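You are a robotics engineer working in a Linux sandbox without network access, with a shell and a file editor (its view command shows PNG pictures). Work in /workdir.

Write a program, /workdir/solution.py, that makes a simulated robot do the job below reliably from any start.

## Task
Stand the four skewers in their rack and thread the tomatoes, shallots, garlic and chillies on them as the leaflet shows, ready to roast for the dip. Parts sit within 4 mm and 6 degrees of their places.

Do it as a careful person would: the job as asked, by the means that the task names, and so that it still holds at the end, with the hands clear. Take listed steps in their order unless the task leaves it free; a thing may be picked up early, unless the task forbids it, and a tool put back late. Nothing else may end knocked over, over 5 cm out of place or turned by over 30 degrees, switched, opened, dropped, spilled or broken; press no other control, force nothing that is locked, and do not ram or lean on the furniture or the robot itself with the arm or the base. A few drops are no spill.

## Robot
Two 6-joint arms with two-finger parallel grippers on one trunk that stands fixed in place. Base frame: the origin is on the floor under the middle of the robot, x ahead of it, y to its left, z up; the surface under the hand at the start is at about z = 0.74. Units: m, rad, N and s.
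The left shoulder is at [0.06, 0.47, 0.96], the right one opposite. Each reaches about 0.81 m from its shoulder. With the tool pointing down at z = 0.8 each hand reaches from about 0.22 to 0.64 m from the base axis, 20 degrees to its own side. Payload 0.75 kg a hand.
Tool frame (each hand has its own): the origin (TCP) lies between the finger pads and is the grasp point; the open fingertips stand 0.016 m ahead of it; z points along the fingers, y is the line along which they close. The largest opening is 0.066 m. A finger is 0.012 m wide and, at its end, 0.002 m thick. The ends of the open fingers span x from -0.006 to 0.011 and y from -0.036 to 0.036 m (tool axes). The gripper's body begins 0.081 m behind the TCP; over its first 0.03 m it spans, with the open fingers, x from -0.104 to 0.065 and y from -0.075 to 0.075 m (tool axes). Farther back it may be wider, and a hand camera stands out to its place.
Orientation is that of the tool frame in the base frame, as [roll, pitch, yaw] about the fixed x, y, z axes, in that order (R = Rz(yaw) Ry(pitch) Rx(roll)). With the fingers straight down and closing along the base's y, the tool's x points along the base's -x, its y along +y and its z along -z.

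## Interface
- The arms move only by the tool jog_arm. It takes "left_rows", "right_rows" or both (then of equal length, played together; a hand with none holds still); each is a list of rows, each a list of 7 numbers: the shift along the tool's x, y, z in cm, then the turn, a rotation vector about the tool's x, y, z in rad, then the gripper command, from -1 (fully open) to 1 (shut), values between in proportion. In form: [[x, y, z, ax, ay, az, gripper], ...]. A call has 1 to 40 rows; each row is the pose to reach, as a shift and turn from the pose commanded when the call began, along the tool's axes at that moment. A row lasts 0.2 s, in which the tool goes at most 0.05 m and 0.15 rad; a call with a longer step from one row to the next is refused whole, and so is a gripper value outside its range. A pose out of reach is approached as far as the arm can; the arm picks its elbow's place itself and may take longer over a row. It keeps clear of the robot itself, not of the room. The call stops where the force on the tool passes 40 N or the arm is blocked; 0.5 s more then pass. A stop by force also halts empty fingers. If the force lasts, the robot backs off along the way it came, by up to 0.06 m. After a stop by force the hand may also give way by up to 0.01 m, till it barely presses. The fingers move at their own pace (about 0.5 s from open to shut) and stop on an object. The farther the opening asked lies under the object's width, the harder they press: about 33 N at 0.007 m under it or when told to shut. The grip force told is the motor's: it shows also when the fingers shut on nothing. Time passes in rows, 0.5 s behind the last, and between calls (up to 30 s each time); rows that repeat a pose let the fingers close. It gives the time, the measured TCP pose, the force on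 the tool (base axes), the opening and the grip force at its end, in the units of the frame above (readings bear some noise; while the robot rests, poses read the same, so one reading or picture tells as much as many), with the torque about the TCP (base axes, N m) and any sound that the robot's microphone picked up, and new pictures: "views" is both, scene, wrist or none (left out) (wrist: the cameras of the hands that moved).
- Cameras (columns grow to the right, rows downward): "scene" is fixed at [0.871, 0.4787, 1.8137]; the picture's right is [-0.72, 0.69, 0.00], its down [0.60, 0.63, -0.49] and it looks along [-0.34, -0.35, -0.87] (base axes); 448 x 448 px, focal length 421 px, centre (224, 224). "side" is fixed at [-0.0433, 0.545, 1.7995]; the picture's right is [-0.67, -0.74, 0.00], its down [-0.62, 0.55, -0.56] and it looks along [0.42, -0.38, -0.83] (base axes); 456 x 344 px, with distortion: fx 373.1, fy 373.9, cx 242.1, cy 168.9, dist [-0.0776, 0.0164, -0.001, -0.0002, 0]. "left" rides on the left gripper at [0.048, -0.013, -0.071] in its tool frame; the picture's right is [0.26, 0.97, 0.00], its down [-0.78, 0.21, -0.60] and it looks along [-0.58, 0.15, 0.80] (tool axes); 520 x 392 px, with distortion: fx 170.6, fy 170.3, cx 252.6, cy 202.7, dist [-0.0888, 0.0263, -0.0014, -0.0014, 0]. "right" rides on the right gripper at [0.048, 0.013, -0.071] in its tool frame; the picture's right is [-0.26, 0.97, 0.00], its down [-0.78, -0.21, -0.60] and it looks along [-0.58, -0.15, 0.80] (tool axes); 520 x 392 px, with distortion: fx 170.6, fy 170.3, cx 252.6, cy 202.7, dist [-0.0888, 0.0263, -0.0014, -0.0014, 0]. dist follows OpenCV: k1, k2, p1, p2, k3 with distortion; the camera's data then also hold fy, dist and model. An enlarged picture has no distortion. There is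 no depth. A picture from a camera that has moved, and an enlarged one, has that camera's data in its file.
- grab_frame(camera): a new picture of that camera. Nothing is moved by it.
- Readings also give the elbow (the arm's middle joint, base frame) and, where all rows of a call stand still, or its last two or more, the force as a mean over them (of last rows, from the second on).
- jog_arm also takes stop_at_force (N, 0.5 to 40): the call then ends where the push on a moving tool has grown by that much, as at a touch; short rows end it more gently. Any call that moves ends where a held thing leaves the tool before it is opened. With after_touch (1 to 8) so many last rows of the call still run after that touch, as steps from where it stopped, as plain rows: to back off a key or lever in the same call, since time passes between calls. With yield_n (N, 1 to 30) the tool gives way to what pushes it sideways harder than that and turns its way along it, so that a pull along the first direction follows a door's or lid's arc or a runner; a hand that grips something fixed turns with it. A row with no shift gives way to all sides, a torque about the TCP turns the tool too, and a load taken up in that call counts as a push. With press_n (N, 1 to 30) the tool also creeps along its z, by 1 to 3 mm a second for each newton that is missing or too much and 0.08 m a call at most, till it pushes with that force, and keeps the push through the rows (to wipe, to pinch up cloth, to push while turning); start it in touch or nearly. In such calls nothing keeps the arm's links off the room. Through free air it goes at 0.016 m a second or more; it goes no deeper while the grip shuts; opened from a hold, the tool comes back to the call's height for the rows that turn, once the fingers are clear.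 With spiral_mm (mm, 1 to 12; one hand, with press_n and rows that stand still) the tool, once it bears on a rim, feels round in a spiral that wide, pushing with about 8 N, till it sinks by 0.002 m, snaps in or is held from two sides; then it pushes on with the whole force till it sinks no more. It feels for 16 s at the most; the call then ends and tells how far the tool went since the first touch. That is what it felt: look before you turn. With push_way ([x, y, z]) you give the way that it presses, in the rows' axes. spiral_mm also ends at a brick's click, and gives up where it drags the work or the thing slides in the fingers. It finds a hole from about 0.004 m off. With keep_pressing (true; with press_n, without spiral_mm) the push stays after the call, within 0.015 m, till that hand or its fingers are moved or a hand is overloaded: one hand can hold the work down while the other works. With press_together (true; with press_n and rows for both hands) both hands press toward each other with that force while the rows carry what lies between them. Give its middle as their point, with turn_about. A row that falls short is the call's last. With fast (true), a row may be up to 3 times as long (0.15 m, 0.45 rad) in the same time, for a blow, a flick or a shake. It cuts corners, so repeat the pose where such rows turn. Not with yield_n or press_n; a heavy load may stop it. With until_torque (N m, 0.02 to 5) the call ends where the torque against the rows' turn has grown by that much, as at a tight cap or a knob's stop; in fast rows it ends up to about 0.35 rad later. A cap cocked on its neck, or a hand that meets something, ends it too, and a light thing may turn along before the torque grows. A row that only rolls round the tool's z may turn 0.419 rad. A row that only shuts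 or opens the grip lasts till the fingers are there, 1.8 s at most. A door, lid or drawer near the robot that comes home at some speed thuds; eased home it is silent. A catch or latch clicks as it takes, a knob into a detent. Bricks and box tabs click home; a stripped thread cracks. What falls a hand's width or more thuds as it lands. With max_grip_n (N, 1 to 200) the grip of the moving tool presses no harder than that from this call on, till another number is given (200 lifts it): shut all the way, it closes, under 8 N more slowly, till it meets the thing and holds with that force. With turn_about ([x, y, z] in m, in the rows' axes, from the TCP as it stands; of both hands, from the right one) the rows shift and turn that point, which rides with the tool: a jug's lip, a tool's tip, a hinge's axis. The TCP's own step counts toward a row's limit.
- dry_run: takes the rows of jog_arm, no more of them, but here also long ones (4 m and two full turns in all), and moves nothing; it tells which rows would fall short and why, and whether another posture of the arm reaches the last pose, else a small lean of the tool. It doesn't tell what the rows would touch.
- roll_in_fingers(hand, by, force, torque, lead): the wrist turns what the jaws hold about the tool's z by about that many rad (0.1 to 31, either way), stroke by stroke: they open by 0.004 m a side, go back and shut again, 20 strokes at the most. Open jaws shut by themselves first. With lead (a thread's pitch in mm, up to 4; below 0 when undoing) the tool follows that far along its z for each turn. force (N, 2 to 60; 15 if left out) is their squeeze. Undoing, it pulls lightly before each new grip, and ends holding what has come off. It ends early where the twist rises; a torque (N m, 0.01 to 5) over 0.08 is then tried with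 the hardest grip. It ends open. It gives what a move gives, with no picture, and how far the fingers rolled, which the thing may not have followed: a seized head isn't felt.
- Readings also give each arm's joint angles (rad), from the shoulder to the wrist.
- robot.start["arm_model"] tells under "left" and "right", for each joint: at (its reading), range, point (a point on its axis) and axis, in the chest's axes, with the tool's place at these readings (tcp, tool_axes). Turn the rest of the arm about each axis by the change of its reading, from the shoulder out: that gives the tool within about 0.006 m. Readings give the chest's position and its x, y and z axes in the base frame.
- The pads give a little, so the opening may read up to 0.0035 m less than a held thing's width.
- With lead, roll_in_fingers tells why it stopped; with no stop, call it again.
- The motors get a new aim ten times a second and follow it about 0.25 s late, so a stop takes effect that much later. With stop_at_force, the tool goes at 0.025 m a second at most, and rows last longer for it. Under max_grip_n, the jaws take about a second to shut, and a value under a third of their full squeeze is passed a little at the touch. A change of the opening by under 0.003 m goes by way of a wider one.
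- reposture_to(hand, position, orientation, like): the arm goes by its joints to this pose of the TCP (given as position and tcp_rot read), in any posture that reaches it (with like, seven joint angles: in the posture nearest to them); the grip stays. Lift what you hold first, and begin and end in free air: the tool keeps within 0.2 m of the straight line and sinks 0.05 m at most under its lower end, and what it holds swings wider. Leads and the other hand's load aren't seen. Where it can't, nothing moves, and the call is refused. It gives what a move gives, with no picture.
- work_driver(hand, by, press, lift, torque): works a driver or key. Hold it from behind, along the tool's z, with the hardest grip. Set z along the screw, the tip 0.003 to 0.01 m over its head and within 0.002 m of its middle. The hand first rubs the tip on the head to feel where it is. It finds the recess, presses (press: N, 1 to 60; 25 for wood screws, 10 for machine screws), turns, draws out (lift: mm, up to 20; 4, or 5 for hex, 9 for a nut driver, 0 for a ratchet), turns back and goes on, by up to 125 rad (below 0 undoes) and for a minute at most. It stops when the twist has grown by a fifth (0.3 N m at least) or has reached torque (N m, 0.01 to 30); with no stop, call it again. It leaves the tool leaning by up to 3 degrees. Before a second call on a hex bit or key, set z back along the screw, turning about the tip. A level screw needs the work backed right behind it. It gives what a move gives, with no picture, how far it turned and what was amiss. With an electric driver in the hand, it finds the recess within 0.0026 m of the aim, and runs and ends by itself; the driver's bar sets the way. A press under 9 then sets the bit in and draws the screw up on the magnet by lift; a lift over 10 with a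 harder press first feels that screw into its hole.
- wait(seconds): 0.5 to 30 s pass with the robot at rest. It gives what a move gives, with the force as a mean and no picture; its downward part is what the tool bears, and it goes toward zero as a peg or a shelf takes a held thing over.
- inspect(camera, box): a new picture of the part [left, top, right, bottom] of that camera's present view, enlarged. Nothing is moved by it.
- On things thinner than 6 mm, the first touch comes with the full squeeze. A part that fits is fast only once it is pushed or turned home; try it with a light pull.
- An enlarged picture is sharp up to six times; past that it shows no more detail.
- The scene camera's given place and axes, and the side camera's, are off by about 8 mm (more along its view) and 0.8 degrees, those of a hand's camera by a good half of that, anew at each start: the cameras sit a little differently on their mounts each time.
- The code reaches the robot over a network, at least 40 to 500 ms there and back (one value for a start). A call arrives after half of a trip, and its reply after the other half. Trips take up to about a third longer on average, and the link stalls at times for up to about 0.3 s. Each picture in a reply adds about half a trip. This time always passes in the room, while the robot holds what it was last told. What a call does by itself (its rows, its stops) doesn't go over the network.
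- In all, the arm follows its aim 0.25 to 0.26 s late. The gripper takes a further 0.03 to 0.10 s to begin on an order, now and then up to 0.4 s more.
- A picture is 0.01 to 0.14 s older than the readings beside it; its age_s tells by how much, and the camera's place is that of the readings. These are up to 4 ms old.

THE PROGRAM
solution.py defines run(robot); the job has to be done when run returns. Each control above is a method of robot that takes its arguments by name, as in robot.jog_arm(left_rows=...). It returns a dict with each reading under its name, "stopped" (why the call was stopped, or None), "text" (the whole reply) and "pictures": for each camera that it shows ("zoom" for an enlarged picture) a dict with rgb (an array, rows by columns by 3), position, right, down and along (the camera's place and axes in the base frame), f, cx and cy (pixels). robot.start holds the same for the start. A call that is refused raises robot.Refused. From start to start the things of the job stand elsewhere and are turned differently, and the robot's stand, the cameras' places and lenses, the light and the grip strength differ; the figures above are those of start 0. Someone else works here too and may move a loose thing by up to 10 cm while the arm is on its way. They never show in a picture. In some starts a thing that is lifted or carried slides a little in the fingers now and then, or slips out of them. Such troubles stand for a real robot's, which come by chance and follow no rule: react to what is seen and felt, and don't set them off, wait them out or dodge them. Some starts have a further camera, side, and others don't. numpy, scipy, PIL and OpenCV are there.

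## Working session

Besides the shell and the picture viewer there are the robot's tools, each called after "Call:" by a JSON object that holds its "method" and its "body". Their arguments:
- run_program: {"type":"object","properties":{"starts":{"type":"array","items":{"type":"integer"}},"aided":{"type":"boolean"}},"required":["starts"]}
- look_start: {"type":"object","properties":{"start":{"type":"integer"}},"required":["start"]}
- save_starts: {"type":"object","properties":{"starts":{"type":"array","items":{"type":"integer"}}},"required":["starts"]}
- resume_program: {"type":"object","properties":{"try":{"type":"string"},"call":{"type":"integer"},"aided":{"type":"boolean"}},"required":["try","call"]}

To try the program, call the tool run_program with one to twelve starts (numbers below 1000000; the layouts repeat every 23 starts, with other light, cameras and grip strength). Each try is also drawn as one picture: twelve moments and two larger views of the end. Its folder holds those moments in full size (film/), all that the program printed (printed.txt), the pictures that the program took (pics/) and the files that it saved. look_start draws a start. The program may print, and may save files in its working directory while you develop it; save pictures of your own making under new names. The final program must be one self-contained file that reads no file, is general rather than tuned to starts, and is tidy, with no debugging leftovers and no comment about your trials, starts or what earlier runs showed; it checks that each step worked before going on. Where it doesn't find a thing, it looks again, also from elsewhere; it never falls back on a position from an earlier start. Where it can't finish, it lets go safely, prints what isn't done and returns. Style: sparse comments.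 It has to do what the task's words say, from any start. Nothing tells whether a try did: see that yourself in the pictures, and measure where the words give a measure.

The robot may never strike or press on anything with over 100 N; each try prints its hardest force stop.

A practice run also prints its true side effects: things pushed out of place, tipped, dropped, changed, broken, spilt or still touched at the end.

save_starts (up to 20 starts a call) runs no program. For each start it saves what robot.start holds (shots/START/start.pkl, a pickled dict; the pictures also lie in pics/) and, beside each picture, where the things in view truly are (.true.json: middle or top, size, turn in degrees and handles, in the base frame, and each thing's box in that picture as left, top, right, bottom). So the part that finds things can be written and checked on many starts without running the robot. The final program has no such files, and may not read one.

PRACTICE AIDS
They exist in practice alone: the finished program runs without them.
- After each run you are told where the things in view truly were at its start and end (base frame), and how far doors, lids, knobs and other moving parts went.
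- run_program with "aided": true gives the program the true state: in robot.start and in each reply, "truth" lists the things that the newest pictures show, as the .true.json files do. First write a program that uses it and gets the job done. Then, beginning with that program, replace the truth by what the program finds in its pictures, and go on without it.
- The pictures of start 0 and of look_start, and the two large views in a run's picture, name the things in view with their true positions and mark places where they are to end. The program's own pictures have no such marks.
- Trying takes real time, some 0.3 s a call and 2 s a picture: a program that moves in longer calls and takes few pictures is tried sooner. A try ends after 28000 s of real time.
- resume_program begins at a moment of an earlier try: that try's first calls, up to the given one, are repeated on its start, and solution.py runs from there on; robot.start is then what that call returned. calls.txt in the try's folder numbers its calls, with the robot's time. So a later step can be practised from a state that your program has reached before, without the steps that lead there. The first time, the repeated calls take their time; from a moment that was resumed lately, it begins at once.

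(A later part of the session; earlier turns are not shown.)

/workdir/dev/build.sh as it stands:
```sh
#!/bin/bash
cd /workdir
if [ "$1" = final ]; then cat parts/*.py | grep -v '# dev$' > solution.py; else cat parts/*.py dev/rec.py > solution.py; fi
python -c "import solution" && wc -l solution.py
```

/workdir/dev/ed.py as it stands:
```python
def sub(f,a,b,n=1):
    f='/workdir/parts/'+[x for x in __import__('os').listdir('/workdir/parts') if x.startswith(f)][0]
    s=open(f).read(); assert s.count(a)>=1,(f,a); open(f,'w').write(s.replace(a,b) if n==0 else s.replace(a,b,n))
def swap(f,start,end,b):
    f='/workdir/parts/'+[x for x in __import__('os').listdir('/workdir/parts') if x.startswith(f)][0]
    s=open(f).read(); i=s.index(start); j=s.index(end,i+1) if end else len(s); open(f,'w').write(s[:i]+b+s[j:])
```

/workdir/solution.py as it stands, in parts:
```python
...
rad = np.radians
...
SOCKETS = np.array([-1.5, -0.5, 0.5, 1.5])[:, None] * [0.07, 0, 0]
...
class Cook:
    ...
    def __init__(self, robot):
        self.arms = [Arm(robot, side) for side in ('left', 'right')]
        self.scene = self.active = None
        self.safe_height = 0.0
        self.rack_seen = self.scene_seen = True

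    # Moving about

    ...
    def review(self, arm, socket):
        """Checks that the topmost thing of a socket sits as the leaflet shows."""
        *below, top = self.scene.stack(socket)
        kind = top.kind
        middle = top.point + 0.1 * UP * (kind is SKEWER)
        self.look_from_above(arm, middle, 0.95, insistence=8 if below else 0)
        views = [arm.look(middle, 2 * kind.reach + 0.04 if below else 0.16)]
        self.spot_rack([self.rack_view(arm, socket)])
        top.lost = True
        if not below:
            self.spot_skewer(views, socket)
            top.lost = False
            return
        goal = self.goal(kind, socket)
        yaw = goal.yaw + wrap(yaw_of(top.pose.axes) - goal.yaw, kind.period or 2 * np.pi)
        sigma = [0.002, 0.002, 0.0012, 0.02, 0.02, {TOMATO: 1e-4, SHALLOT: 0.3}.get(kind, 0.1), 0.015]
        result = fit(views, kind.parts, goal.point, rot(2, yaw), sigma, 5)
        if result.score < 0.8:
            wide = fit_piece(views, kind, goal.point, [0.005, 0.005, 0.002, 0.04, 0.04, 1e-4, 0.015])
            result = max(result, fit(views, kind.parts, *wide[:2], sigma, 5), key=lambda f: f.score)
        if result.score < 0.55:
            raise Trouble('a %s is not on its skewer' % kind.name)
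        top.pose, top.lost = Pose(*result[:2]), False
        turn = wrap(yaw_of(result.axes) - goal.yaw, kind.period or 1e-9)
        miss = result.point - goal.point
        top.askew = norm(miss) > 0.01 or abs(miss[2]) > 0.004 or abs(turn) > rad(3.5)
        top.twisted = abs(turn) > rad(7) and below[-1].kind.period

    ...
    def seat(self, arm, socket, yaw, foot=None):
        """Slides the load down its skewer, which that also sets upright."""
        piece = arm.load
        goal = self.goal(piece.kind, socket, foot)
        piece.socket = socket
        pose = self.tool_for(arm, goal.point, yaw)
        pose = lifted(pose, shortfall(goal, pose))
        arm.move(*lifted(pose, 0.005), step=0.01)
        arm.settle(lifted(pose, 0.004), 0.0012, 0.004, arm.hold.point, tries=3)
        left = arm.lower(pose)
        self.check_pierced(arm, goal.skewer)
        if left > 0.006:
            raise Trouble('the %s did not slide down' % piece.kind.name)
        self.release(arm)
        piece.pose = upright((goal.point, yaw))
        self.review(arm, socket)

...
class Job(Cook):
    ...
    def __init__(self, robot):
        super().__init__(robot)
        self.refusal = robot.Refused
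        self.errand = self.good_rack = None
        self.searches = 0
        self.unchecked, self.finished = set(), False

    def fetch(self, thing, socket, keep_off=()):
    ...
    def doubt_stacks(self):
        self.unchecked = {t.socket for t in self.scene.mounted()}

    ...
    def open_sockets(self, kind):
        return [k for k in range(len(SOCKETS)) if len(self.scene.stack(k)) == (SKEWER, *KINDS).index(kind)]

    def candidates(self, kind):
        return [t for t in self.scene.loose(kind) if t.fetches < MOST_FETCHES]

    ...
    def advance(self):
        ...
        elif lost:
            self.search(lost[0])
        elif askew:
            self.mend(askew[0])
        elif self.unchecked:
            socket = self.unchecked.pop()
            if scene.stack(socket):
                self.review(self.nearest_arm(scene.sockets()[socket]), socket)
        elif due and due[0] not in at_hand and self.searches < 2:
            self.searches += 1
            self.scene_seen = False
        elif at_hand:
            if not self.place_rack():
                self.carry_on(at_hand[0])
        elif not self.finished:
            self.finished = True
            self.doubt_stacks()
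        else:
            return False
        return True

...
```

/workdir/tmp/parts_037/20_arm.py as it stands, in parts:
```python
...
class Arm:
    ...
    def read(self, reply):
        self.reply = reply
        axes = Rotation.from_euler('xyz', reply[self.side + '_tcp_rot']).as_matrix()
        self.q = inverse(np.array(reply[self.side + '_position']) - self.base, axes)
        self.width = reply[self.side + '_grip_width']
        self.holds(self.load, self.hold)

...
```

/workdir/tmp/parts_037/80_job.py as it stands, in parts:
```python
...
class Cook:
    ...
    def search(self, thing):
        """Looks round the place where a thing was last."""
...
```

View /workdir/tmp/a.png

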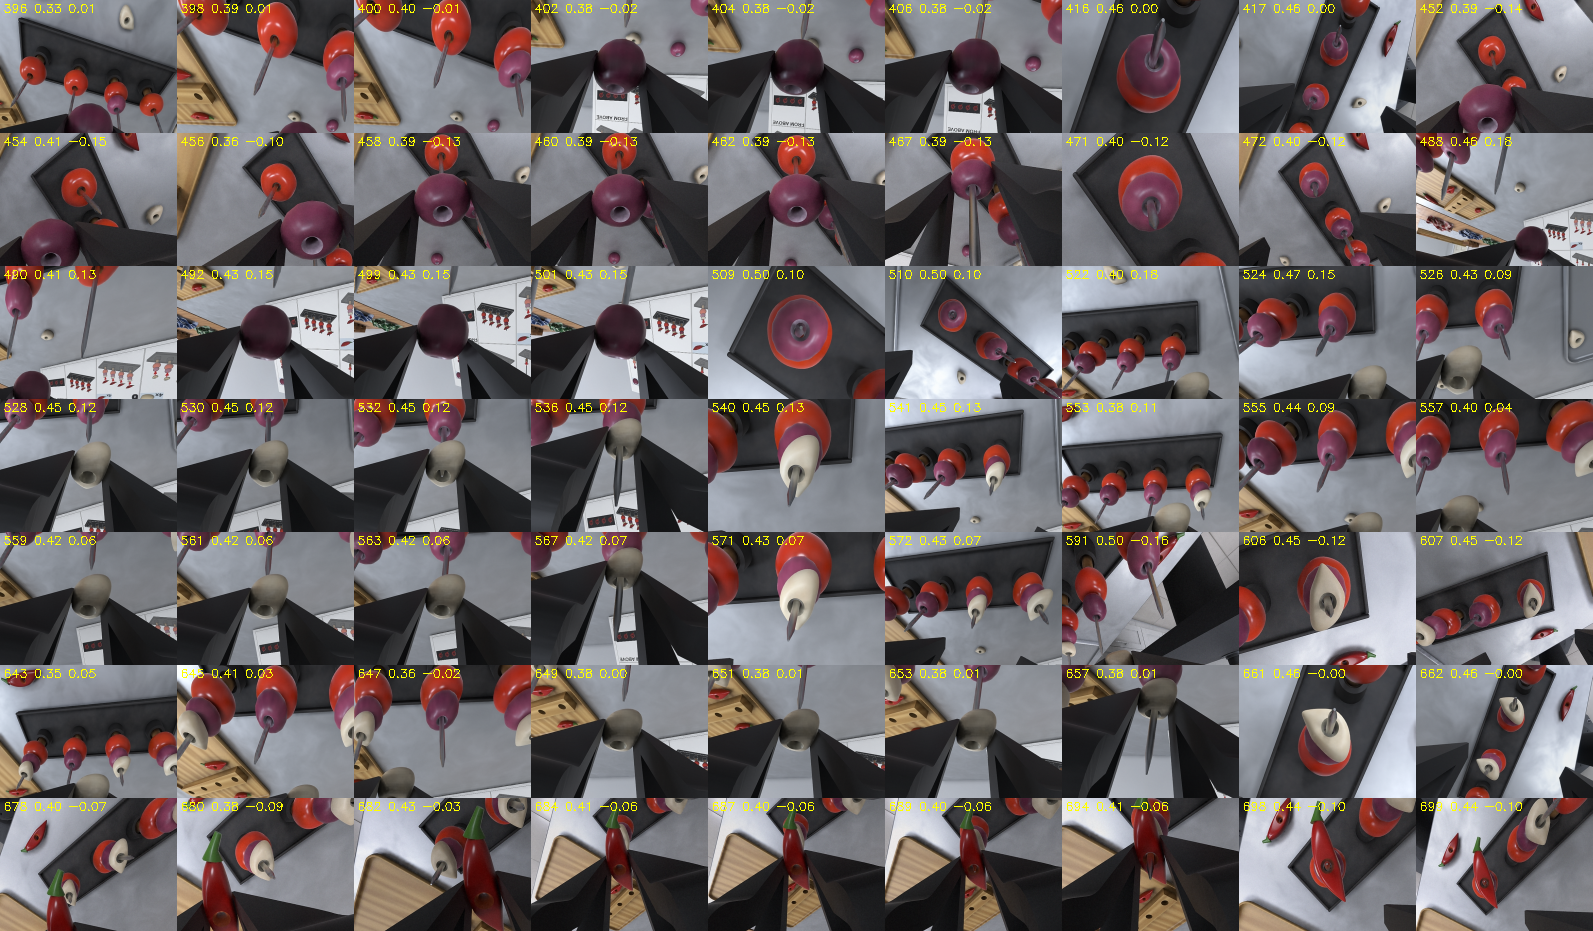

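```bash
cd /workdir && python - <<'E'
import sys,glob,re,numpy as np,collections
by=collections.defaultdict(list)
for f in sorted(glob.glob('/workdir/runs/0[23]*/log.txt')):
    L=open(f).read().split('\n')
    for i,l in enumerate(L):
        m=re.search(r'~on shallot (\S+) .*vs true .* yaw (-?\d+) tilt',l)
        if m:
            r=re.search(r'review shallot \[.*\] (\S+) (\w+)',L[i+1])
            by[f.split('/')[-2][:3]].append((int(m[2]),round(float(r[1]))))
for k,v in by.items(): print(k,len(v),' '.join('%d/%d'%x for x in v))
E
sed -n '/^def fit(/,/^def [a-z]*_/p' parts/30_vision.py | head -60
```

```text
022 63 0/0 0/-1 -1/0 0/-1 0/1 0/-1 1/-5 0/-2 -1/0 -1/-1 -1/0 0/0 1/0 1/0 2/-5 -1/-3 0/1 -1/0 0/2 0/1 -1/0 -1/1 -1/-1 -1/0 -3/-1 -2/-2 -1/0 -1/-3 -2/-1 -1/1 0/0 0/0 0/0 -1/7 0/2 -2/2 -1/2 0/0 0/1 -2/3 -1/-2 -1/-2 -2/1 0/1 0/1 0/0 0/0 1/1 0/1 0/0 1/-3 1/0 -2/0 -1/0 -1/1 -2/6 -1/2 -1/1 -1/0 -1/0 -2/0 0/1 0/2
028 32 1/-1 -2/6 -1/1 -2/0 1/1 1/0 1/-1 1/0 3/3 -2/-1 -1/0 -1/-3 -2/-1 -1/0 -1/-1 0/1 0/-3 -2/7 0/2 1/1 0/0 -2/-1 0/0 -1/-1 0/1 -1/-1 0/-2 0/1 -1/-1 -2/-2 -1/0 1/-2
029 56 -1/1 -1/1 -1/1 0/2 0/2 0/2 -8/23 -3/6 0/2 0/2 0/2 -1/1 0/1 -14/15 -7/7 -3/5 0/2 -10/20 -3/7 -1/2 -1/-1 0/-1 -1/0 0/-2 -1/-2 0/0 -10/17 -3/7 -2/2 -3/6 -1/2 1/-4 1/0 0/-1 -2/0 0/3 0/-2 -5/8 -1/4 -1/0 -10/22 -3/7 -1/2 -1/-1 0/2 -1/0 -3/3 -1/1 -2/5 -2/-1 -12/17 -4/8 -1/3 -15/15 -6/9 -3/3
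036 15 1/-7 -1/-1 -1/-1 0/1 -1/-1 -2/9 -2/0 0/0 0/1 -1/-2 1/0 -1/1 -3/0 -2/-1 -1/0
def fit(views, parts, point, axes, sigma, rounds=3, pivot=np.zeros(3), size=1.0):
    """Fits a model's outline to the pictures. sigma: how far it may be shifted, turned about pivot and scaled."""
    sigma = np.r_[sigma, 1e-5][:7]
    trials = np.random.default_rng(0).normal(size=(400, 7))
    trials[0] = 0
    total, search = np.zeros(7), sigma
    result = nothing = Fit(point, axes, 0.0, 0, np.zeros(len(parts)), size)
    for turn in range(rounds):
        edges = measure(views, parts, result.point, result.axes * result.size, pivot, search)
        if not edges or len(edges[0]) < 8:
            return nothing
        jacobian, offsets, strengths, noise, numbers = edges
        step, scale, loose = np.zeros(7), 1.0, norm(jacobian * search)
        for _ in range(3 if turn < rounds - 1 else 0):
            steps = step + trials * search * scale
            gaps = (steps @ jacobian.T)[..., None] - offsets
            width = (noise + 0.25 * scale * loose)[:, None]
            scores = (strengths / (1 + (gaps / width) ** 2)).max(-1).mean(-1)
            step = steps[np.argmax(scores - 0.004 * (((total + steps) / sigma) ** 2).sum(-1))]
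            scale *= 0.4
        for widen in (2.5, 2, 1.5, 1, 1):
            gaps = offsets - (jacobian @ step)[:, None]
            support = strengths / (1 + (gaps / (widen * noise[:, None])) ** 2) ** 2
            pick = np.arange(len(gaps)), support.argmax(1)
            weight = support[pick] / noise ** 2
            normal = (jacobian.T * weight) @ jacobian + np.diag(1 / sigma ** 2)
            step = np.linalg.solve(normal, (jacobian.T * weight) @ offsets[pick] - total / sigma ** 2)
        total += step
        good = (ramp(strengths, 0.08, 0.25) * (np.abs(gaps) < 1.5 * noise[:, None])).max(1)
        scores = (np.bincount(numbers, good, len(parts)) + 1) / (np.bincount(numbers, None, len(parts)) + 1)
        turned = expm(step[3:6]) @ result.axes
        result = Fit(result.point + step[:3] + (result.axes - turned) @ pivot, turned,
                     good.mean(), len(good), scores, result.size + step[6])
        search = 0.3 * search
    return result


def blobs(view, colour):
    """Patches of a colour: direction, angular radius and length over width of each."""
    a, b = chroma(view.smooth, view.arm.white)
    mask = ((colour(a, b, None) > 0.5) & (view.smooth.max(-1) > 45) & ~view.hidden).astype(np.uint8)
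    mask = cv2.morphologyEx(mask, cv2.MORPH_CLOSE, np.ones((3, 3), np.uint8))
    edge = cv2.dilate(view.hidden.astype(np.uint8), np.ones((3, 3), np.uint8))
    found = []
    for outline in cv2.findContours(mask, cv2.RETR_EXTERNAL, cv2.CHAIN_APPROX_NONE)[0]:
        outline = outline[:, 0]
        if len(outline) < 10 or edge[outline[:, 1], outline[:, 0]].any():
            continue
        rays = view.rays(outline)
        middle = unit(rays.mean(0))
        across = unit(np.cross(middle, [0, 1, 0]))
        basis = np.array([across, np.cross(middle, across)])
        flat = (rays @ basis.T / (rays @ middle)[:, None]).astype(np.float32)
        m = cv2.moments(cv2.convexHull(flat) * 1000)
        if m['m00'] < 1:
            continue
        low, high = np.linalg.eigvalsh([[m['mu20'], m['mu11']], [m['mu11'], m['mu02']]])
        ray = unit(middle + np.array([m['m10'], m['m01']]) / m['m00'] / 1000 @ basis)
        found.append((ray, np.sqrt(m['m00'] / np.pi) / 1000, np.sqrt(high / max(low, 1e-9))))
    return found
```

```bash
cd /workdir && python - <<'E'
import sys; sys.path.insert(0,'dev')
from ed import *
sub('80',"        self.rack_seen = self.scene_seen = True\n\n    # Moving","        self.rack_seen = self.scene_seen = self.stacks_seen = True\n\n    # Moving")
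sub('80',"        piece.socket = socket\n        pose = self.tool_for","        piece.socket, self.stacks_seen = socket, False\n        pose = self.tool_for")
sub('80',"        self.unchecked, self.finished = set(), False\n","        self.unchecked = set()\n")
sub('80','''        elif not self.finished:
            self.finished = True
            self.doubt_stacks()
''','')
sub('80','''        elif due and due[0] not in at_hand and''','''        elif not self.stacks_seen and (not at_hand or self.layer_done(at_hand[0])):
            self.stacks_seen = True
            self.doubt_stacks()
        elif due and due[0] not in at_hand and''')
sub('80','''    def candidates(self, kind):''','''    def layer_done(self, kind):
        """Whether this kind is about to cover a whole layer whose heading matters."""
        return kind.pointed and len(self.open_sockets(kind)) == len(SOCKETS)

    def candidates(self, kind):''')
sub('80',"abs(turn) > rad(3.5)","abs(turn) > rad(3.5 if kind.pointed else 3)")
E
dev/build.sh final && python dev/lint.py | head -3; grep -n "finished\|stacks_seen" solution.py; diff tmp/final_037.py solution.py | grep -c '^[<>]'; awk 'length>120' solution.py | wc -l; cp solution.py tmp/final_038.py; cp -r parts tmp/parts_038
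```

```text
2448 solution.py
unused globals ['run']
unused attrs []
unused in is_red {'light'}
1648:        self.rack_seen = self.scene_seen = self.stacks_seen = True
2185:        piece.socket, self.stacks_seen = socket, False
2365:        elif not self.stacks_seen and (not at_hand or self.layer_done(at_hand[0])):
2366:            self.stacks_seen = True
18
0
```

Call:
{"method": "run_program", "body": {"starts": [118,119,120,121,103,106,108,109,110,112,113,114]}}

```text
start 118: the program ran to its end; ended at 1524 s after 960 calls; force stops 0; side effects: none; picture: runs/038_start118/film.png
truly, at the start (base frame, m): skewer rack middle [0.507, 0.032, 0.756], turned -90.0 degrees; skewer middle [0.519, -0.221, 0.826], turned -93.0 degrees; skewer middle [0.516, -0.281, 0.826], turned -93.0 degrees; skewer middle [0.513, -0.341, 0.826], turned -93.0 degrees; skewer middle [0.51, -0.401, 0.826], turned -93.0 degrees; small tomato middle [0.587, 0.385, 0.761], turned -38.0 degrees; small tomato middle [0.335, 0.344, 0.761], turned 33.0 degrees; small tomato middle [0.55, 0.262, 0.762], turned 116.0 degrees; small tomato middle [0.52, 0.52, 0.758], turned 45.0 degrees; shallot middle [0.429, 0.182, 0.753], turned -94.0 degrees; shallot middle [0.364, 0.185, 0.753], turned 5.0 degrees; shallot middle [0.721, 0.298, 0.753], turned 121.0 degrees; shallot middle [0.613, 0.068, 0.753], turned 122.0 degrees; garlic clove middle [0.332, 0.417, 0.753], turned 147.0 degrees; garlic clove middle [0.659, 0.455, 0.748], turned 177.0 degrees; garlic clove middle [0.416, 0.562, 0.748], turned 82.0 degrees
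truly, at the end (base frame, m): skewer rack middle [0.395, 0.048, 0.756], turned -132.0 degrees; skewer middle [0.324, -0.03, 0.829], turned 77.0 degrees; skewer middle [0.371, 0.022, 0.829], turned -88.0 degrees; skewer middle [0.418, 0.074, 0.829], turned -75.0 degrees; skewer middle [0.465, 0.126, 0.829], turned -132.0 degrees; small tomato middle [0.417, 0.074, 0.815], turned 142.0 degrees; small tomato middle [0.325, -0.031, 0.815], turned 33.0 degrees; small tomato middle [0.464, 0.126, 0.815], turned -113.0 degrees; small tomato middle [0.371, 0.023, 0.815], turned 75.0 degrees; shallot middle [0.325, -0.03, 0.845], turned -60.0 degrees; shallot middle [0.371, 0.023, 0.845], turned -60.0 degrees; shallot middle [0.417, 0.074, 0.845], turned 120.0 degrees; shallot middle [0.466, 0.127, 0.845], turned 117.0 degrees; garlic clove middle [0.418, 0.075, 0.867], turned -62.0 degrees; garlic clove middle [0.465, 0.126, 0.867], turned -62.0 degrees; garlic clove middle [0.371, 0.023, 0.867], turned -62.0 degrees
Not done: the shallot at place 2 is not seen to sit right

start 119: the program ran to its end; ended at 1305 s after 829 calls; force stops 0; side effects: none; picture: runs/038_start119/film.png
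truly, at the start (base frame, m): skewer rack middle [0.474, 0.02, 0.756], turned -168.0 degrees; skewer middle [0.527, -0.18, 0.826], turned -90.0 degrees; skewer middle [0.527, -0.24, 0.826], turned -90.0 degrees; skewer middle [0.527, -0.3, 0.826], turned -90.0 degrees; skewer middle [0.527, -0.36, 0.826], turned -90.0 degrees; small tomato middle [0.402, 0.571, 0.756], turned 19.0 degrees; small tomato middle [0.545, 0.552, 0.756], turned 158.0 degrees; small tomato middle [0.43, 0.161, 0.756], turned 144.0 degrees; small tomato middle [0.726, 0.276, 0.756], turned 124.0 degrees; shallot middle [0.414, 0.422, 0.758], turned 48.0 degrees; shallot middle [0.476, 0.564, 0.753], turned -126.0 degrees; shallot middle [0.342, 0.146, 0.753], turned 155.0 degrees; shallot middle [0.619, 0.551, 0.753], turned -9.0 degrees; garlic clove middle [0.657, 0.132, 0.748], turned 101.0 degrees; garlic clove middle [0.359, 0.446, 0.753], turned -61.0 degrees; garlic clove middle [0.369, 0.287, 0.753], turned 73.0 degrees
truly, at the end (base frame, m): skewer rack middle [0.425, -0.011, 0.756], turned -158.0 degrees; skewer middle [0.392, -0.024, 0.829], turned 19.0 degrees; skewer middle [0.457, 0.002, 0.829], turned -93.0 degrees; skewer middle [0.327, -0.05, 0.829], turned -80.0 degrees; skewer middle [0.522, 0.027, 0.829], turned -84.0 degrees; small tomato middle [0.523, 0.027, 0.815], turned -100.0 degrees; small tomato middle [0.328, -0.05, 0.815], turned 118.0 degrees; small tomato middle [0.393, -0.024, 0.815], turned 25.0 degrees; small tomato middle [0.458, 0.002, 0.815], turned 84.0 degrees; shallot middle [0.523, 0.027, 0.845], turned 92.0 degrees; shallot middle [0.458, 0.002, 0.845], turned -88.0 degrees; shallot middle [0.328, -0.05, 0.845], turned 92.0 degrees;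 shallot middle [0.393, -0.025, 0.845], turned -88.0 degrees; garlic clove middle [0.523, 0.027, 0.867], turned -89.0 degrees; garlic clove middle [0.328, -0.05, 0.867], turned -89.0 degrees; garlic clove middle [0.458, 0.003, 0.867], turned -89.0 degrees
All four skewers are threaded.

start 120: the program ran to its end; ended at 1235 s after 805 calls; force stops 0; side effects: none; picture: runs/038_start120/film.png
truly, at the start (base frame, m): skewer rack middle [0.561, 0.021, 0.756], turned 9.0 degrees; skewer middle [0.572, -0.119, 0.826], turned -87.0 degrees; skewer middle [0.576, -0.179, 0.826], turned -87.0 degrees; skewer middle [0.579, -0.239, 0.826], turned -87.0 degrees; skewer middle [0.582, -0.299, 0.826], turned -87.0 degrees; small tomato middle [0.361, 0.248, 0.756], turned -7.0 degrees; small tomato middle [0.583, 0.581, 0.756], turned 70.0 degrees; small tomato middle [0.756, 0.346, 0.756], turned -88.0 degrees; small tomato middle [0.369, 0.575, 0.756], turned -114.0 degrees; shallot middle [0.525, 0.183, 0.753], turned -162.0 degrees; shallot middle [0.365, 0.179, 0.753], turned 171.0 degrees; shallot middle [0.667, 0.153, 0.753], turned -114.0 degrees; shallot middle [0.659, 0.331, 0.758], turned -3.0 degrees; garlic clove middle [0.468, 0.335, 0.753], turned 78.0 degrees; garlic clove middle [0.424, 0.179, 0.748], turned -140.0 degrees; garlic clove middle [0.444, 0.414, 0.753], turned 78.0 degrees
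truly, at the end (base frame, m): skewer rack middle [0.459, 0.043, 0.756], turned 27.0 degrees; skewer middle [0.491, 0.058, 0.829], turned -82.0 degrees; skewer middle [0.365, -0.005, 0.829], turned -84.0 degrees; skewer middle [0.553, 0.09, 0.829], turned -34.0 degrees; skewer middle [0.428, 0.027, 0.829], turned -66.0 degrees; small tomato middle [0.427, 0.027, 0.815], turned 124.0 degrees; small tomato middle [0.366, -0.005, 0.815], turned -40.0 degrees; small tomato middle [0.491, 0.059, 0.815], turned -116.0 degrees; small tomato middle [0.554, 0.09, 0.815], turned -71.0 degrees; shallot middle [0.49, 0.059, 0.845], turned -81.0 degrees; shallot middle [0.553, 0.089, 0.845], turned 98.0 degrees; shallot middle [0.365, -0.005, 0.845], turned -82.0 degrees; shallot middle [0.428, 0.026, 0.845], turned -85.0 degrees; garlic clove middle [0.365, -0.004, 0.867], turned -84.0 degrees; garlic clove middle [0.428, 0.026, 0.867], turned -84.0 degrees; garlic clove middle [0.49, 0.059, 0.867], turned -84.0 degrees
All four skewers are threaded.

start 121: the program ran to its end; ended at 1414 s after 925 calls; force stops 0; side effects: none; picture: runs/038_start121/film.png
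truly, at the start (base frame, m): skewer rack middle [0.542, 0.049, 0.756], turned -92.0 degrees; skewer middle [0.587, -0.195, 0.826], turned -91.0 degrees; skewer middle [0.586, -0.255, 0.826], turned -91.0 degrees; skewer middle [0.584, -0.315, 0.826], turned -91.0 degrees; skewer middle [0.583, -0.375, 0.826], turned -91.0 degrees; small tomato middle [0.544, 0.459, 0.761], turned 153.0 degrees; small tomato middle [0.603, 0.591, 0.756], turned 1.0 degrees; small tomato middle [0.627, 0.454, 0.761], turned -132.0 degrees; small tomato middle [0.687, 0.21, 0.756], turned -34.0 degrees; shallot middle [0.551, 0.371, 0.758], turned -88.0 degrees; shallot middle [0.655, 0.115, 0.753], turned 27.0 degrees; shallot middle [0.386, 0.1, 0.753], turned 69.0 degrees; shallot middle [0.531, 0.302, 0.758], turned 96.0 degrees; garlic clove middle [0.345, -0.021, 0.748], turned -114.0 degrees; garlic clove middle [0.447, 0.084, 0.748], turned -158.0 degrees; garlic clove middle [0.333, 0.125, 0.748], turned -132.0 degrees
truly, at the end (base frame, m): skewer rack middle [0.442, 0.023, 0.756], turned -118.0 degrees; skewer middle [0.491, 0.115, 0.829], turned -26.0 degrees; skewer middle [0.459, 0.054, 0.829], turned 7.0 degrees; skewer middle [0.425, -0.008, 0.829], turned -87.0 degrees; skewer middle [0.392, -0.07, 0.829], turned -95.0 degrees; small tomato middle [0.458, 0.055, 0.815], turned 172.0 degrees; small tomato middle [0.49, 0.115, 0.815], turned -99.0 degrees; small tomato middle [0.425, -0.008, 0.815], turned -143.0 degrees; small tomato middle [0.393, -0.07, 0.815], turned -14.0 degrees; shallot middle [0.392, -0.07, 0.845], turned 134.0 degrees; shallot middle [0.491, 0.114, 0.845], turned -46.0 degrees; shallot middle [0.425, -0.008, 0.845], turned 129.0 degrees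; shallot middle [0.458, 0.053, 0.845], turned 131.0 degrees; garlic clove middle [0.393, -0.071, 0.867], turned -50.0 degrees; garlic clove middle [0.425, -0.009, 0.867], turned -49.0 degrees; garlic clove middle [0.459, 0.054, 0.867], turned -49.0 degrees
All four skewers are threaded.

start 103: the program ran to its end; ended at 1238 s after 800 calls; force stops 0; side effects: none; picture: runs/038_start103/film.png
truly, at the start (base frame, m): skewer rack middle [0.414, 0.072, 0.756], turned -85.0 degrees; skewer middle [0.497, -0.222, 0.826], turned -91.0 degrees; skewer middle [0.496, -0.282, 0.826], turned -91.0 degrees; skewer middle [0.495, -0.342, 0.826], turned -91.0 degrees; skewer middle [0.494, -0.402, 0.826], turned -91.0 degrees; small tomato middle [0.525, 0.565, 0.756], turned -37.0 degrees; small tomato middle [0.54, 0.184, 0.756], turned 127.0 degrees; small tomato middle [0.323, 0.366, 0.761], turned 24.0 degrees; small tomato middle [0.616, 0.069, 0.756], turned 80.0 degrees; shallot middle [0.388, 0.56, 0.753], turned -148.0 degrees; shallot middle [0.403, 0.344, 0.758], turned 4.0 degrees; shallot middle [0.325, 0.567, 0.753], turned -111.0 degrees; shallot middle [0.653, 0.473, 0.753], turned -57.0 degrees; garlic clove middle [0.466, 0.3, 0.753], turned 156.0 degrees; garlic clove middle [0.533, 0.431, 0.753], turned -130.0 degrees; garlic clove middle [0.287, 0.134, 0.748], turned 31.0 degrees
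truly, at the end (base frame, m): skewer rack middle [0.414, 0.072, 0.756], turned -85.0 degrees; skewer middle [0.423, -0.033, 0.829], turned -93.0 degrees; skewer middle [0.417, 0.037, 0.829], turned 159.0 degrees; skewer middle [0.404, 0.176, 0.829], turned -40.0 degrees; skewer middle [0.411, 0.106, 0.829], turned -47.0 degrees; small tomato middle [0.424, -0.032, 0.815], turned 67.0 degrees; small tomato middle [0.411, 0.106, 0.815], turned 87.0 degrees; small tomato middle [0.404, 0.177, 0.815], turned -127.0 degrees; small tomato middle [0.417, 0.037, 0.815], turned 150.0 degrees; shallot middle [0.404, 0.175, 0.845], turned -15.0 degrees; shallot middle [0.417, 0.037, 0.845], turned -14.0 degrees; shallot middle [0.411, 0.106, 0.845], turned 164.0 degrees; shallot middle [0.423, -0.033, 0.845], turned -14.0 degrees; garlic clove middle [0.416, 0.036, 0.867], turned -15.0 degrees; garlic clove middle [0.424, -0.033, 0.867], turned -15.0 degrees; garlic clove middle [0.405, 0.177, 0.867], turned -17.0 degrees
All four skewers are threaded.

start 106: the program ran to its end; ended at 1567 s after 878 calls; force stops 0; side effects: none; picture: runs/038_start106/film.png
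truly, at the start (base frame, m): skewer rack middle [0.462, -0.002, 0.756], turned -89.0 degrees; skewer middle [0.521, -0.246, 0.826], turned -89.0 degrees; skewer middle [0.523, -0.306, 0.826], turned -89.0 degrees; skewer middle [0.524, -0.366, 0.826], turned -89.0 degrees; skewer middle [0.526, -0.426, 0.826], turned -89.0 degrees; small tomato middle [0.377, 0.538, 0.756], turned -26.0 degrees; small tomato middle [0.73, 0.365, 0.756], turned -137.0 degrees; small tomato middle [0.34, 0.381, 0.761], turned 3.0 degrees; small tomato middle [0.41, 0.213, 0.761], turned 23.0 degrees; shallot middle [0.563, 0.505, 0.753], turned 91.0 degrees; shallot middle [0.347, 0.299, 0.758], turned 95.0 degrees; shallot middle [0.631, 0.027, 0.753], turned 80.0 degrees; shallot middle [0.564, 0.004, 0.753], turned 149.0 degrees; garlic clove middle [0.362, 0.116, 0.748], turned 175.0 degrees; garlic clove middle [0.491, 0.509, 0.748], turned 140.0 degrees; garlic clove middle [0.483, 0.173, 0.748], turned -5.0 degrees
truly, at the end (base frame, m): skewer rack middle [0.396, -0.02, 0.756], turned -106.0 degrees; skewer middle [0.425, 0.081, 0.829], turned -30.0 degrees; skewer middle [0.406, 0.014, 0.829], turned -48.0 degrees; skewer middle [0.367, -0.121, 0.829], turned -99.0 degrees; skewer middle [0.387, -0.054, 0.829], turned -85.0 degrees; small tomato middle [0.368, -0.121, 0.815], turned -136.0 degrees; small tomato middle [0.386, -0.053, 0.815], turned -157.0 degrees; small tomato middle [0.406, 0.014, 0.815], turned -54.0 degrees; small tomato middle [0.425, 0.081, 0.815], turned -171.0 degrees; shallot middle [0.387, -0.054, 0.845], turned -34.0 degrees; shallot middle [0.406, 0.015, 0.845], turned -36.0 degrees; shallot middle [0.424, 0.081, 0.845], turned -36.0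 degrees; shallot middle [0.367, -0.121, 0.845], turned 146.0 degrees; garlic clove middle [0.405, 0.014, 0.867], turned -36.0 degrees; garlic clove middle [0.387, -0.053, 0.867], turned -37.0 degrees; garlic clove middle [0.425, 0.081, 0.867], turned -38.0 degrees
All four skewers are threaded.

start 108: the program ran to its end; ended at 1431 s after 885 calls; force stops 0; side effects: none; picture: runs/038_start108/film.png
truly, at the start (base frame, m): skewer rack middle [0.488, 0.135, 0.756], turned -95.0 degrees; skewer middle [0.522, -0.105, 0.826], turned -80.0 degrees; skewer middle [0.533, -0.164, 0.826], turned -80.0 degrees; skewer middle [0.543, -0.223, 0.826], turned -80.0 degrees; skewer middle [0.554, -0.282, 0.826], turned -80.0 degrees; small tomato middle [0.325, 0.447, 0.761], turned 113.0 degrees; small tomato middle [0.512, 0.641, 0.756], turned 84.0 degrees; small tomato middle [0.663, 0.463, 0.756], turned -145.0 degrees; small tomato middle [0.596, 0.279, 0.756], turned 175.0 degrees; shallot middle [0.381, 0.286, 0.753], turned 27.0 degrees; shallot middle [0.524, 0.582, 0.758], turned 59.0 degrees; shallot middle [0.621, 0.082, 0.753], turned 174.0 degrees; shallot middle [0.608, 0.146, 0.753], turned -136.0 degrees; garlic clove middle [0.3, 0.057, 0.748], turned -88.0 degrees; garlic clove middle [0.287, 0.271, 0.748], turned 16.0 degrees; garlic clove middle [0.583, 0.364, 0.753], turned 4.0 degrees
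truly, at the end (base frame, m): skewer rack middle [0.382, 0.076, 0.756], turned -134.0 degrees; skewer middle [0.31, -0.001, 0.829], turned -77.0 degrees; skewer middle [0.358, 0.05, 0.829], turned -84.0 degrees; skewer middle [0.455, 0.152, 0.829], turned -48.0 degrees; skewer middle [0.407, 0.101, 0.829], turned -34.0 degrees; small tomato middle [0.455, 0.153, 0.815], turned 44.0 degrees; small tomato middle [0.358, 0.05, 0.815], turned 82.0 degrees; small tomato middle [0.31, 0.0, 0.815], turned -155.0 degrees; small tomato middle [0.407, 0.101, 0.815], turned 46.0 degrees; shallot middle [0.358, 0.051, 0.845], turned 117.0 degrees; shallot middle [0.406, 0.102, 0.845], turned -64.0 degrees; shallot middle [0.456, 0.151, 0.845], turned 118.0 degrees; shallot middle [0.31, 0.0, 0.845], turned -64.0 degrees; garlic clove middle [0.311, 0.0, 0.867], turned -65.0 degrees; garlic clove middle [0.407, 0.101, 0.867], turned -64.0 degrees; garlic clove middle [0.358, 0.051, 0.867], turned -64.0 degrees
All four skewers are threaded.

start 109: the program ran to its end; ended at 1261 s after 783 calls; force stops 0; side effects: none; picture: runs/038_start109/film.png
truly, at the start (base frame, m): skewer rack middle [0.442, 0.01, 0.756], turned 3.0 degrees; skewer middle [0.516, -0.146, 0.826], turned -93.0 degrees; skewer middle [0.513, -0.206, 0.826], turned -93.0 degrees; skewer middle [0.509, -0.266, 0.826], turned -93.0 degrees; skewer middle [0.506, -0.326, 0.826], turned -93.0 degrees; small tomato middle [0.767, 0.506, 0.756], turned -130.0 degrees; small tomato middle [0.362, 0.599, 0.756], turned -132.0 degrees; small tomato middle [0.584, 0.345, 0.761], turned 33.0 degrees; small tomato middle [0.581, 0.256, 0.756], turned -101.0 degrees; shallot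 middle [0.408, 0.41, 0.758], turned -12.0 degrees; shallot middle [0.691, 0.518, 0.753], turned 20.0 degrees; shallot middle [0.469, 0.259, 0.753], turned 173.0 degrees; shallot middle [0.507, 0.18, 0.753], turned -25.0 degrees; garlic clove middle [0.542, 0.128, 0.748], turned 14.0 degrees; garlic clove middle [0.657, 0.317, 0.748], turned -87.0 degrees; garlic clove middle [0.396, 0.513, 0.753], turned 88.0 degrees
truly, at the end (base frame, m): skewer rack middle [0.396, 0.02, 0.756], turned 10.0 degrees; skewer middle [0.293, 0.001, 0.829], turned -94.0 degrees; skewer middle [0.361, 0.013, 0.829], turned 126.0 degrees; skewer middle [0.43, 0.026, 0.829], turned -43.0 degrees; skewer middle [0.499, 0.039, 0.829], turned -65.0 degrees; small tomato middle [0.43, 0.027, 0.815], turned 151.0 degrees; small tomato middle [0.5, 0.039, 0.815], turned 128.0 degrees; small tomato middle [0.293, 0.0, 0.815], turned -17.0 degrees; small tomato middle [0.362, 0.014, 0.815], turned -110.0 degrees; shallot middle [0.293, 0.001, 0.845], turned -97.0 degrees; shallot middle [0.5, 0.038, 0.845], turned -100.0 degrees; shallot middle [0.361, 0.013, 0.845], turned -98.0 degrees; shallot middle [0.43, 0.026, 0.845], turned 81.0 degrees; garlic clove middle [0.361, 0.013, 0.867], turned -99.0 degrees; garlic clove middle [0.5, 0.038, 0.867], turned -101.0 degrees; garlic clove middle [0.431, 0.025, 0.867], turned -100.0 degrees
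All four skewers are threaded.

start 110: the program ran to its end; ended at 1957 s after 1074 calls; force stops 0; side effects: none; picture: runs/038_start110/film.png
truly, at the start (base frame, m): skewer rack middle [0.504, 0.149, 0.756], turned 92.0 degrees; skewer middle [0.519, -0.059, 0.826], turned -89.0 degrees; skewer middle [0.52, -0.119, 0.826], turned -89.0 degrees; skewer middle [0.52, -0.179, 0.826], turned -89.0 degrees; skewer middle [0.521, -0.239, 0.826], turned -89.0 degrees; small tomato middle [0.428, 0.426, 0.761], turned 45.0 degrees; small tomato middle [0.363, 0.307, 0.756], turned -158.0 degrees; small tomato middle [0.444, 0.678, 0.756], turned -64.0 degrees; small tomato middle [0.6, 0.494, 0.761], turned 13.0 degrees; shallot middle [0.494, 0.46, 0.758], turned -105.0 degrees; shallot middle [0.291, 0.673, 0.753], turned -120.0 degrees; shallot middle [0.371, 0.225, 0.753], turned -103.0 degrees; shallot middle [0.43, 0.524, 0.758], turned 25.0 degrees; garlic clove middle [0.287, 0.252, 0.748], turned 175.0 degrees; garlic clove middle [0.628, 0.3, 0.748], turned -146.0 degrees; garlic clove middle [0.652, 0.379, 0.748], turned -52.0 degrees
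truly, at the end (base frame, m): skewer rack middle [0.391, 0.148, 0.756], turned 130.0 degrees; skewer middle [0.323, 0.228, 0.829], turned -59.0 degrees; skewer middle [0.459, 0.069, 0.829], turned -139.0 degrees; skewer middle [0.413, 0.122, 0.829], turned -170.0 degrees; skewer middle [0.368, 0.175, 0.829], turned 180.0 degrees; small tomato middle [0.324, 0.228, 0.815], turned -64.0 degrees; small tomato middle [0.459, 0.07, 0.815], turned 132.0 degrees; small tomato middle [0.368, 0.174, 0.815], turned 17.0 degrees; small tomato middle [0.414, 0.122, 0.815], turned -89.0 degrees; shallot middle [0.414, 0.121, 0.845], turned -160.0 degrees; shallot middle [0.46, 0.069, 0.845], turned 19.0 degrees; shallot middle [0.323, 0.229, 0.845], turned 20.0 degrees; shallot middle [0.367, 0.175, 0.845], turned 22.0 degrees; garlic clove middle [0.459, 0.069, 0.867], turned 20.0 degrees; garlic clove middle [0.368, 0.175, 0.867], turned 20.0 degrees; garlic clove middle [0.413, 0.122, 0.867], turned 19.0 degrees
All four skewers are threaded.

start 112: the program ran to its end; ended at 1240 s after 841 calls; force stops 0; side effects: none; picture: runs/038_start112/film.png
truly, at the start (base frame, m): skewer rack middle [0.501, 0.092, 0.756], turned 0.0 degrees; skewer middle [0.568, -0.069, 0.826], turned -89.0 degrees; skewer middle [0.569, -0.129, 0.826], turned -89.0 degrees; skewer middle [0.571, -0.189, 0.826], turned -89.0 degrees; skewer middle [0.572, -0.249, 0.826], turned -89.0 degrees; small tomato middle [0.303, 0.155, 0.756], turned -73.0 degrees; small tomato middle [0.499, 0.64, 0.756], turned 41.0 degrees; small tomato middle [0.645, 0.502, 0.761], turned -104.0 degrees; small tomato middle [0.653, 0.294, 0.756], turned 152.0 degrees; shallot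 middle [0.323, 0.573, 0.753], turned 73.0 degrees; shallot middle [0.603, 0.583, 0.758], turned 21.0 degrees; shallot middle [0.721, 0.34, 0.753], turned -134.0 degrees; shallot middle [0.551, 0.215, 0.753], turned 29.0 degrees; garlic clove middle [0.478, 0.543, 0.753], turned 137.0 degrees; garlic clove middle [0.429, 0.185, 0.748], turned 105.0 degrees; garlic clove middle [0.608, 0.658, 0.748], turned 66.0 degrees
truly, at the end (base frame, m): skewer rack middle [0.451, 0.057, 0.756], turned 7.0 degrees; skewer middle [0.486, 0.061, 0.829], turned 3.0 degrees; skewer middle [0.555, 0.069, 0.829], turned -78.0 degrees; skewer middle [0.416, 0.052, 0.829], turned -19.0 degrees; skewer middle [0.347, 0.044, 0.829], turned -91.0 degrees; small tomato middle [0.417, 0.051, 0.815], turned -113.0 degrees; small tomato middle [0.347, 0.045, 0.815], turned 141.0 degrees; small tomato middle [0.486, 0.06, 0.815], turned -149.0 degrees; small tomato middle [0.556, 0.07, 0.815], turned 11.0 degrees; shallot middle [0.416, 0.052, 0.845], turned -105.0 degrees; shallot middle [0.556, 0.069, 0.845], turned 79.0 degrees; shallot middle [0.348, 0.045, 0.845], turned -104.0 degrees; shallot middle [0.486, 0.061, 0.845], turned 77.0 degrees; garlic clove middle [0.556, 0.068, 0.867], turned -106.0 degrees; garlic clove middle [0.416, 0.053, 0.867], turned -104.0 degrees; garlic clove middle [0.485, 0.06, 0.867], turned -104.0 degrees
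All four skewers are threaded.

start 113: the program ran to its end; ended at 1627 s after 867 calls; force stops 0; side effects: none; picture: runs/038_start113/film.png
truly, at the start (base frame, m): skewer rack middle [0.495, 0.078, 0.756], turned -32.0 degrees; skewer middle [0.464, -0.212, 0.826], turned -83.0 degrees; skewer middle [0.472, -0.271, 0.826], turned -83.0 degrees; skewer middle [0.479, -0.331, 0.826], turned -83.0 degrees; skewer middle [0.487, -0.39, 0.826], turned -83.0 degrees; small tomato middle [0.469, 0.584, 0.756], turned 145.0 degrees; small tomato middle [0.521, 0.334, 0.761], turned 168.0 degrees; small tomato middle [0.522, 0.465, 0.761], turned 80.0 degrees; small tomato middle [0.7, 0.325, 0.756], turned -66.0 degrees; shallot middle [0.312, 0.115, 0.753], turned -117.0 degrees; shallot middle [0.322, 0.514, 0.754], turned 164.0 degrees; shallot middle [0.295, 0.171, 0.753], turned -165.0 degrees; shallot middle [0.34, 0.31, 0.758], turned -19.0 degrees; garlic clove middle [0.403, 0.287, 0.753], turned 134.0 degrees; garlic clove middle [0.292, 0.461, 0.753], turned -166.0 degrees; garlic clove middle [0.507, 0.225, 0.748], turned 142.0 degrees
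truly, at the end (base frame, m): skewer rack middle [0.373, 0.023, 0.756], turned -3.0 degrees; skewer middle [0.478, 0.018, 0.829], turned -18.0 degrees; skewer middle [0.408, 0.021, 0.829], turned -11.0 degrees; skewer middle [0.338, 0.025, 0.829], turned -58.0 degrees; skewer middle [0.268, 0.028, 0.829], turned -74.0 degrees; small tomato middle [0.408, 0.021, 0.815], turned 6.0 degrees; small tomato middle [0.268, 0.029, 0.815], turned 108.0 degrees; small tomato middle [0.338, 0.024, 0.815], turned -80.0 degrees; small tomato middle [0.478, 0.018, 0.815], turned -165.0 degrees; shallot middle [0.338, 0.024, 0.845], turned 68.0 degrees; shallot middle [0.269, 0.028, 0.845], turned 66.0 degrees; shallot middle [0.479, 0.018, 0.845], turned -113.0 degrees; shallot middle [0.407, 0.021, 0.845], turned -112.0 degrees; garlic clove middle [0.409, 0.021, 0.867], turned -113.0 degrees; garlic clove middle [0.268, 0.029, 0.867], turned -113.0 degrees; garlic clove middle [0.338, 0.025, 0.867], turned -112.0 degrees
All four skewers are threaded.

start 114: the program ran to its end; ended at 1438 s after 806 calls; force stops 0; side effects: none; picture: runs/038_start114/film.png
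truly, at the start (base frame, m): skewer rack middle [0.539, -0.035, 0.756], turned -176.0 degrees; skewer middle [0.52, -0.181, 0.826], turned -90.0 degrees; skewer middle [0.521, -0.241, 0.826], turned -90.0 degrees; skewer middle [0.521, -0.301, 0.826], turned -90.0 degrees; skewer middle [0.521, -0.361, 0.826], turned -90.0 degrees; small tomato middle [0.518, 0.195, 0.756], turned 175.0 degrees; small tomato middle [0.577, 0.35, 0.761], turned 32.0 degrees; small tomato middle [0.433, 0.383, 0.761], turned -37.0 degrees; small tomato middle [0.658, 0.409, 0.756], turned 26.0 degrees; shallot middle [0.545, 0.108, 0.753], turned 48.0 degrees; shallot middle [0.292, 0.12, 0.753], turned 80.0 degrees; shallot middle [0.479, 0.586, 0.753], turned -126.0 degrees; shallot middle [0.605, 0.472, 0.758], turned -20.0 degrees; garlic clove middle [0.301, 0.554, 0.748], turned -66.0 degrees; garlic clove middle [0.668, 0.12, 0.748], turned -42.0 degrees; garlic clove middle [0.485, 0.122, 0.748], turned 28.0 degrees
truly, at the end (base frame, m): skewer rack middle [0.398, -0.01, 0.756], turned -160.0 degrees; skewer middle [0.431, 0.002, 0.829], turned -23.0 degrees; skewer middle [0.365, -0.022, 0.829], turned -16.0 degrees; skewer middle [0.496, 0.026, 0.829], turned -78.0 degrees; skewer middle [0.3, -0.046, 0.829], turned -82.0 degrees; small tomato middle [0.3, -0.046, 0.815], turned 147.0 degrees; small tomato middle [0.365, -0.022, 0.815], turned 12.0 degrees; small tomato middle [0.43, 0.003, 0.815], turned 133.0 degrees; small tomato middle [0.496, 0.026, 0.815], turned -53.0 degrees; shallot middle [0.3, -0.047, 0.845], turned 92.0 degrees; shallot middle [0.431, 0.002, 0.845], turned -90.0 degrees; shallot middle [0.365, -0.021, 0.845], turned -88.0 degrees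; shallot middle [0.495, 0.026, 0.845], turned -89.0 degrees; garlic clove middle [0.365, -0.023, 0.867], turned -90.0 degrees; garlic clove middle [0.496, 0.026, 0.867], turned -87.0 degrees; garlic clove middle [0.299, -0.046, 0.867], turned -89.0 degrees
All four skewers are threaded.
```

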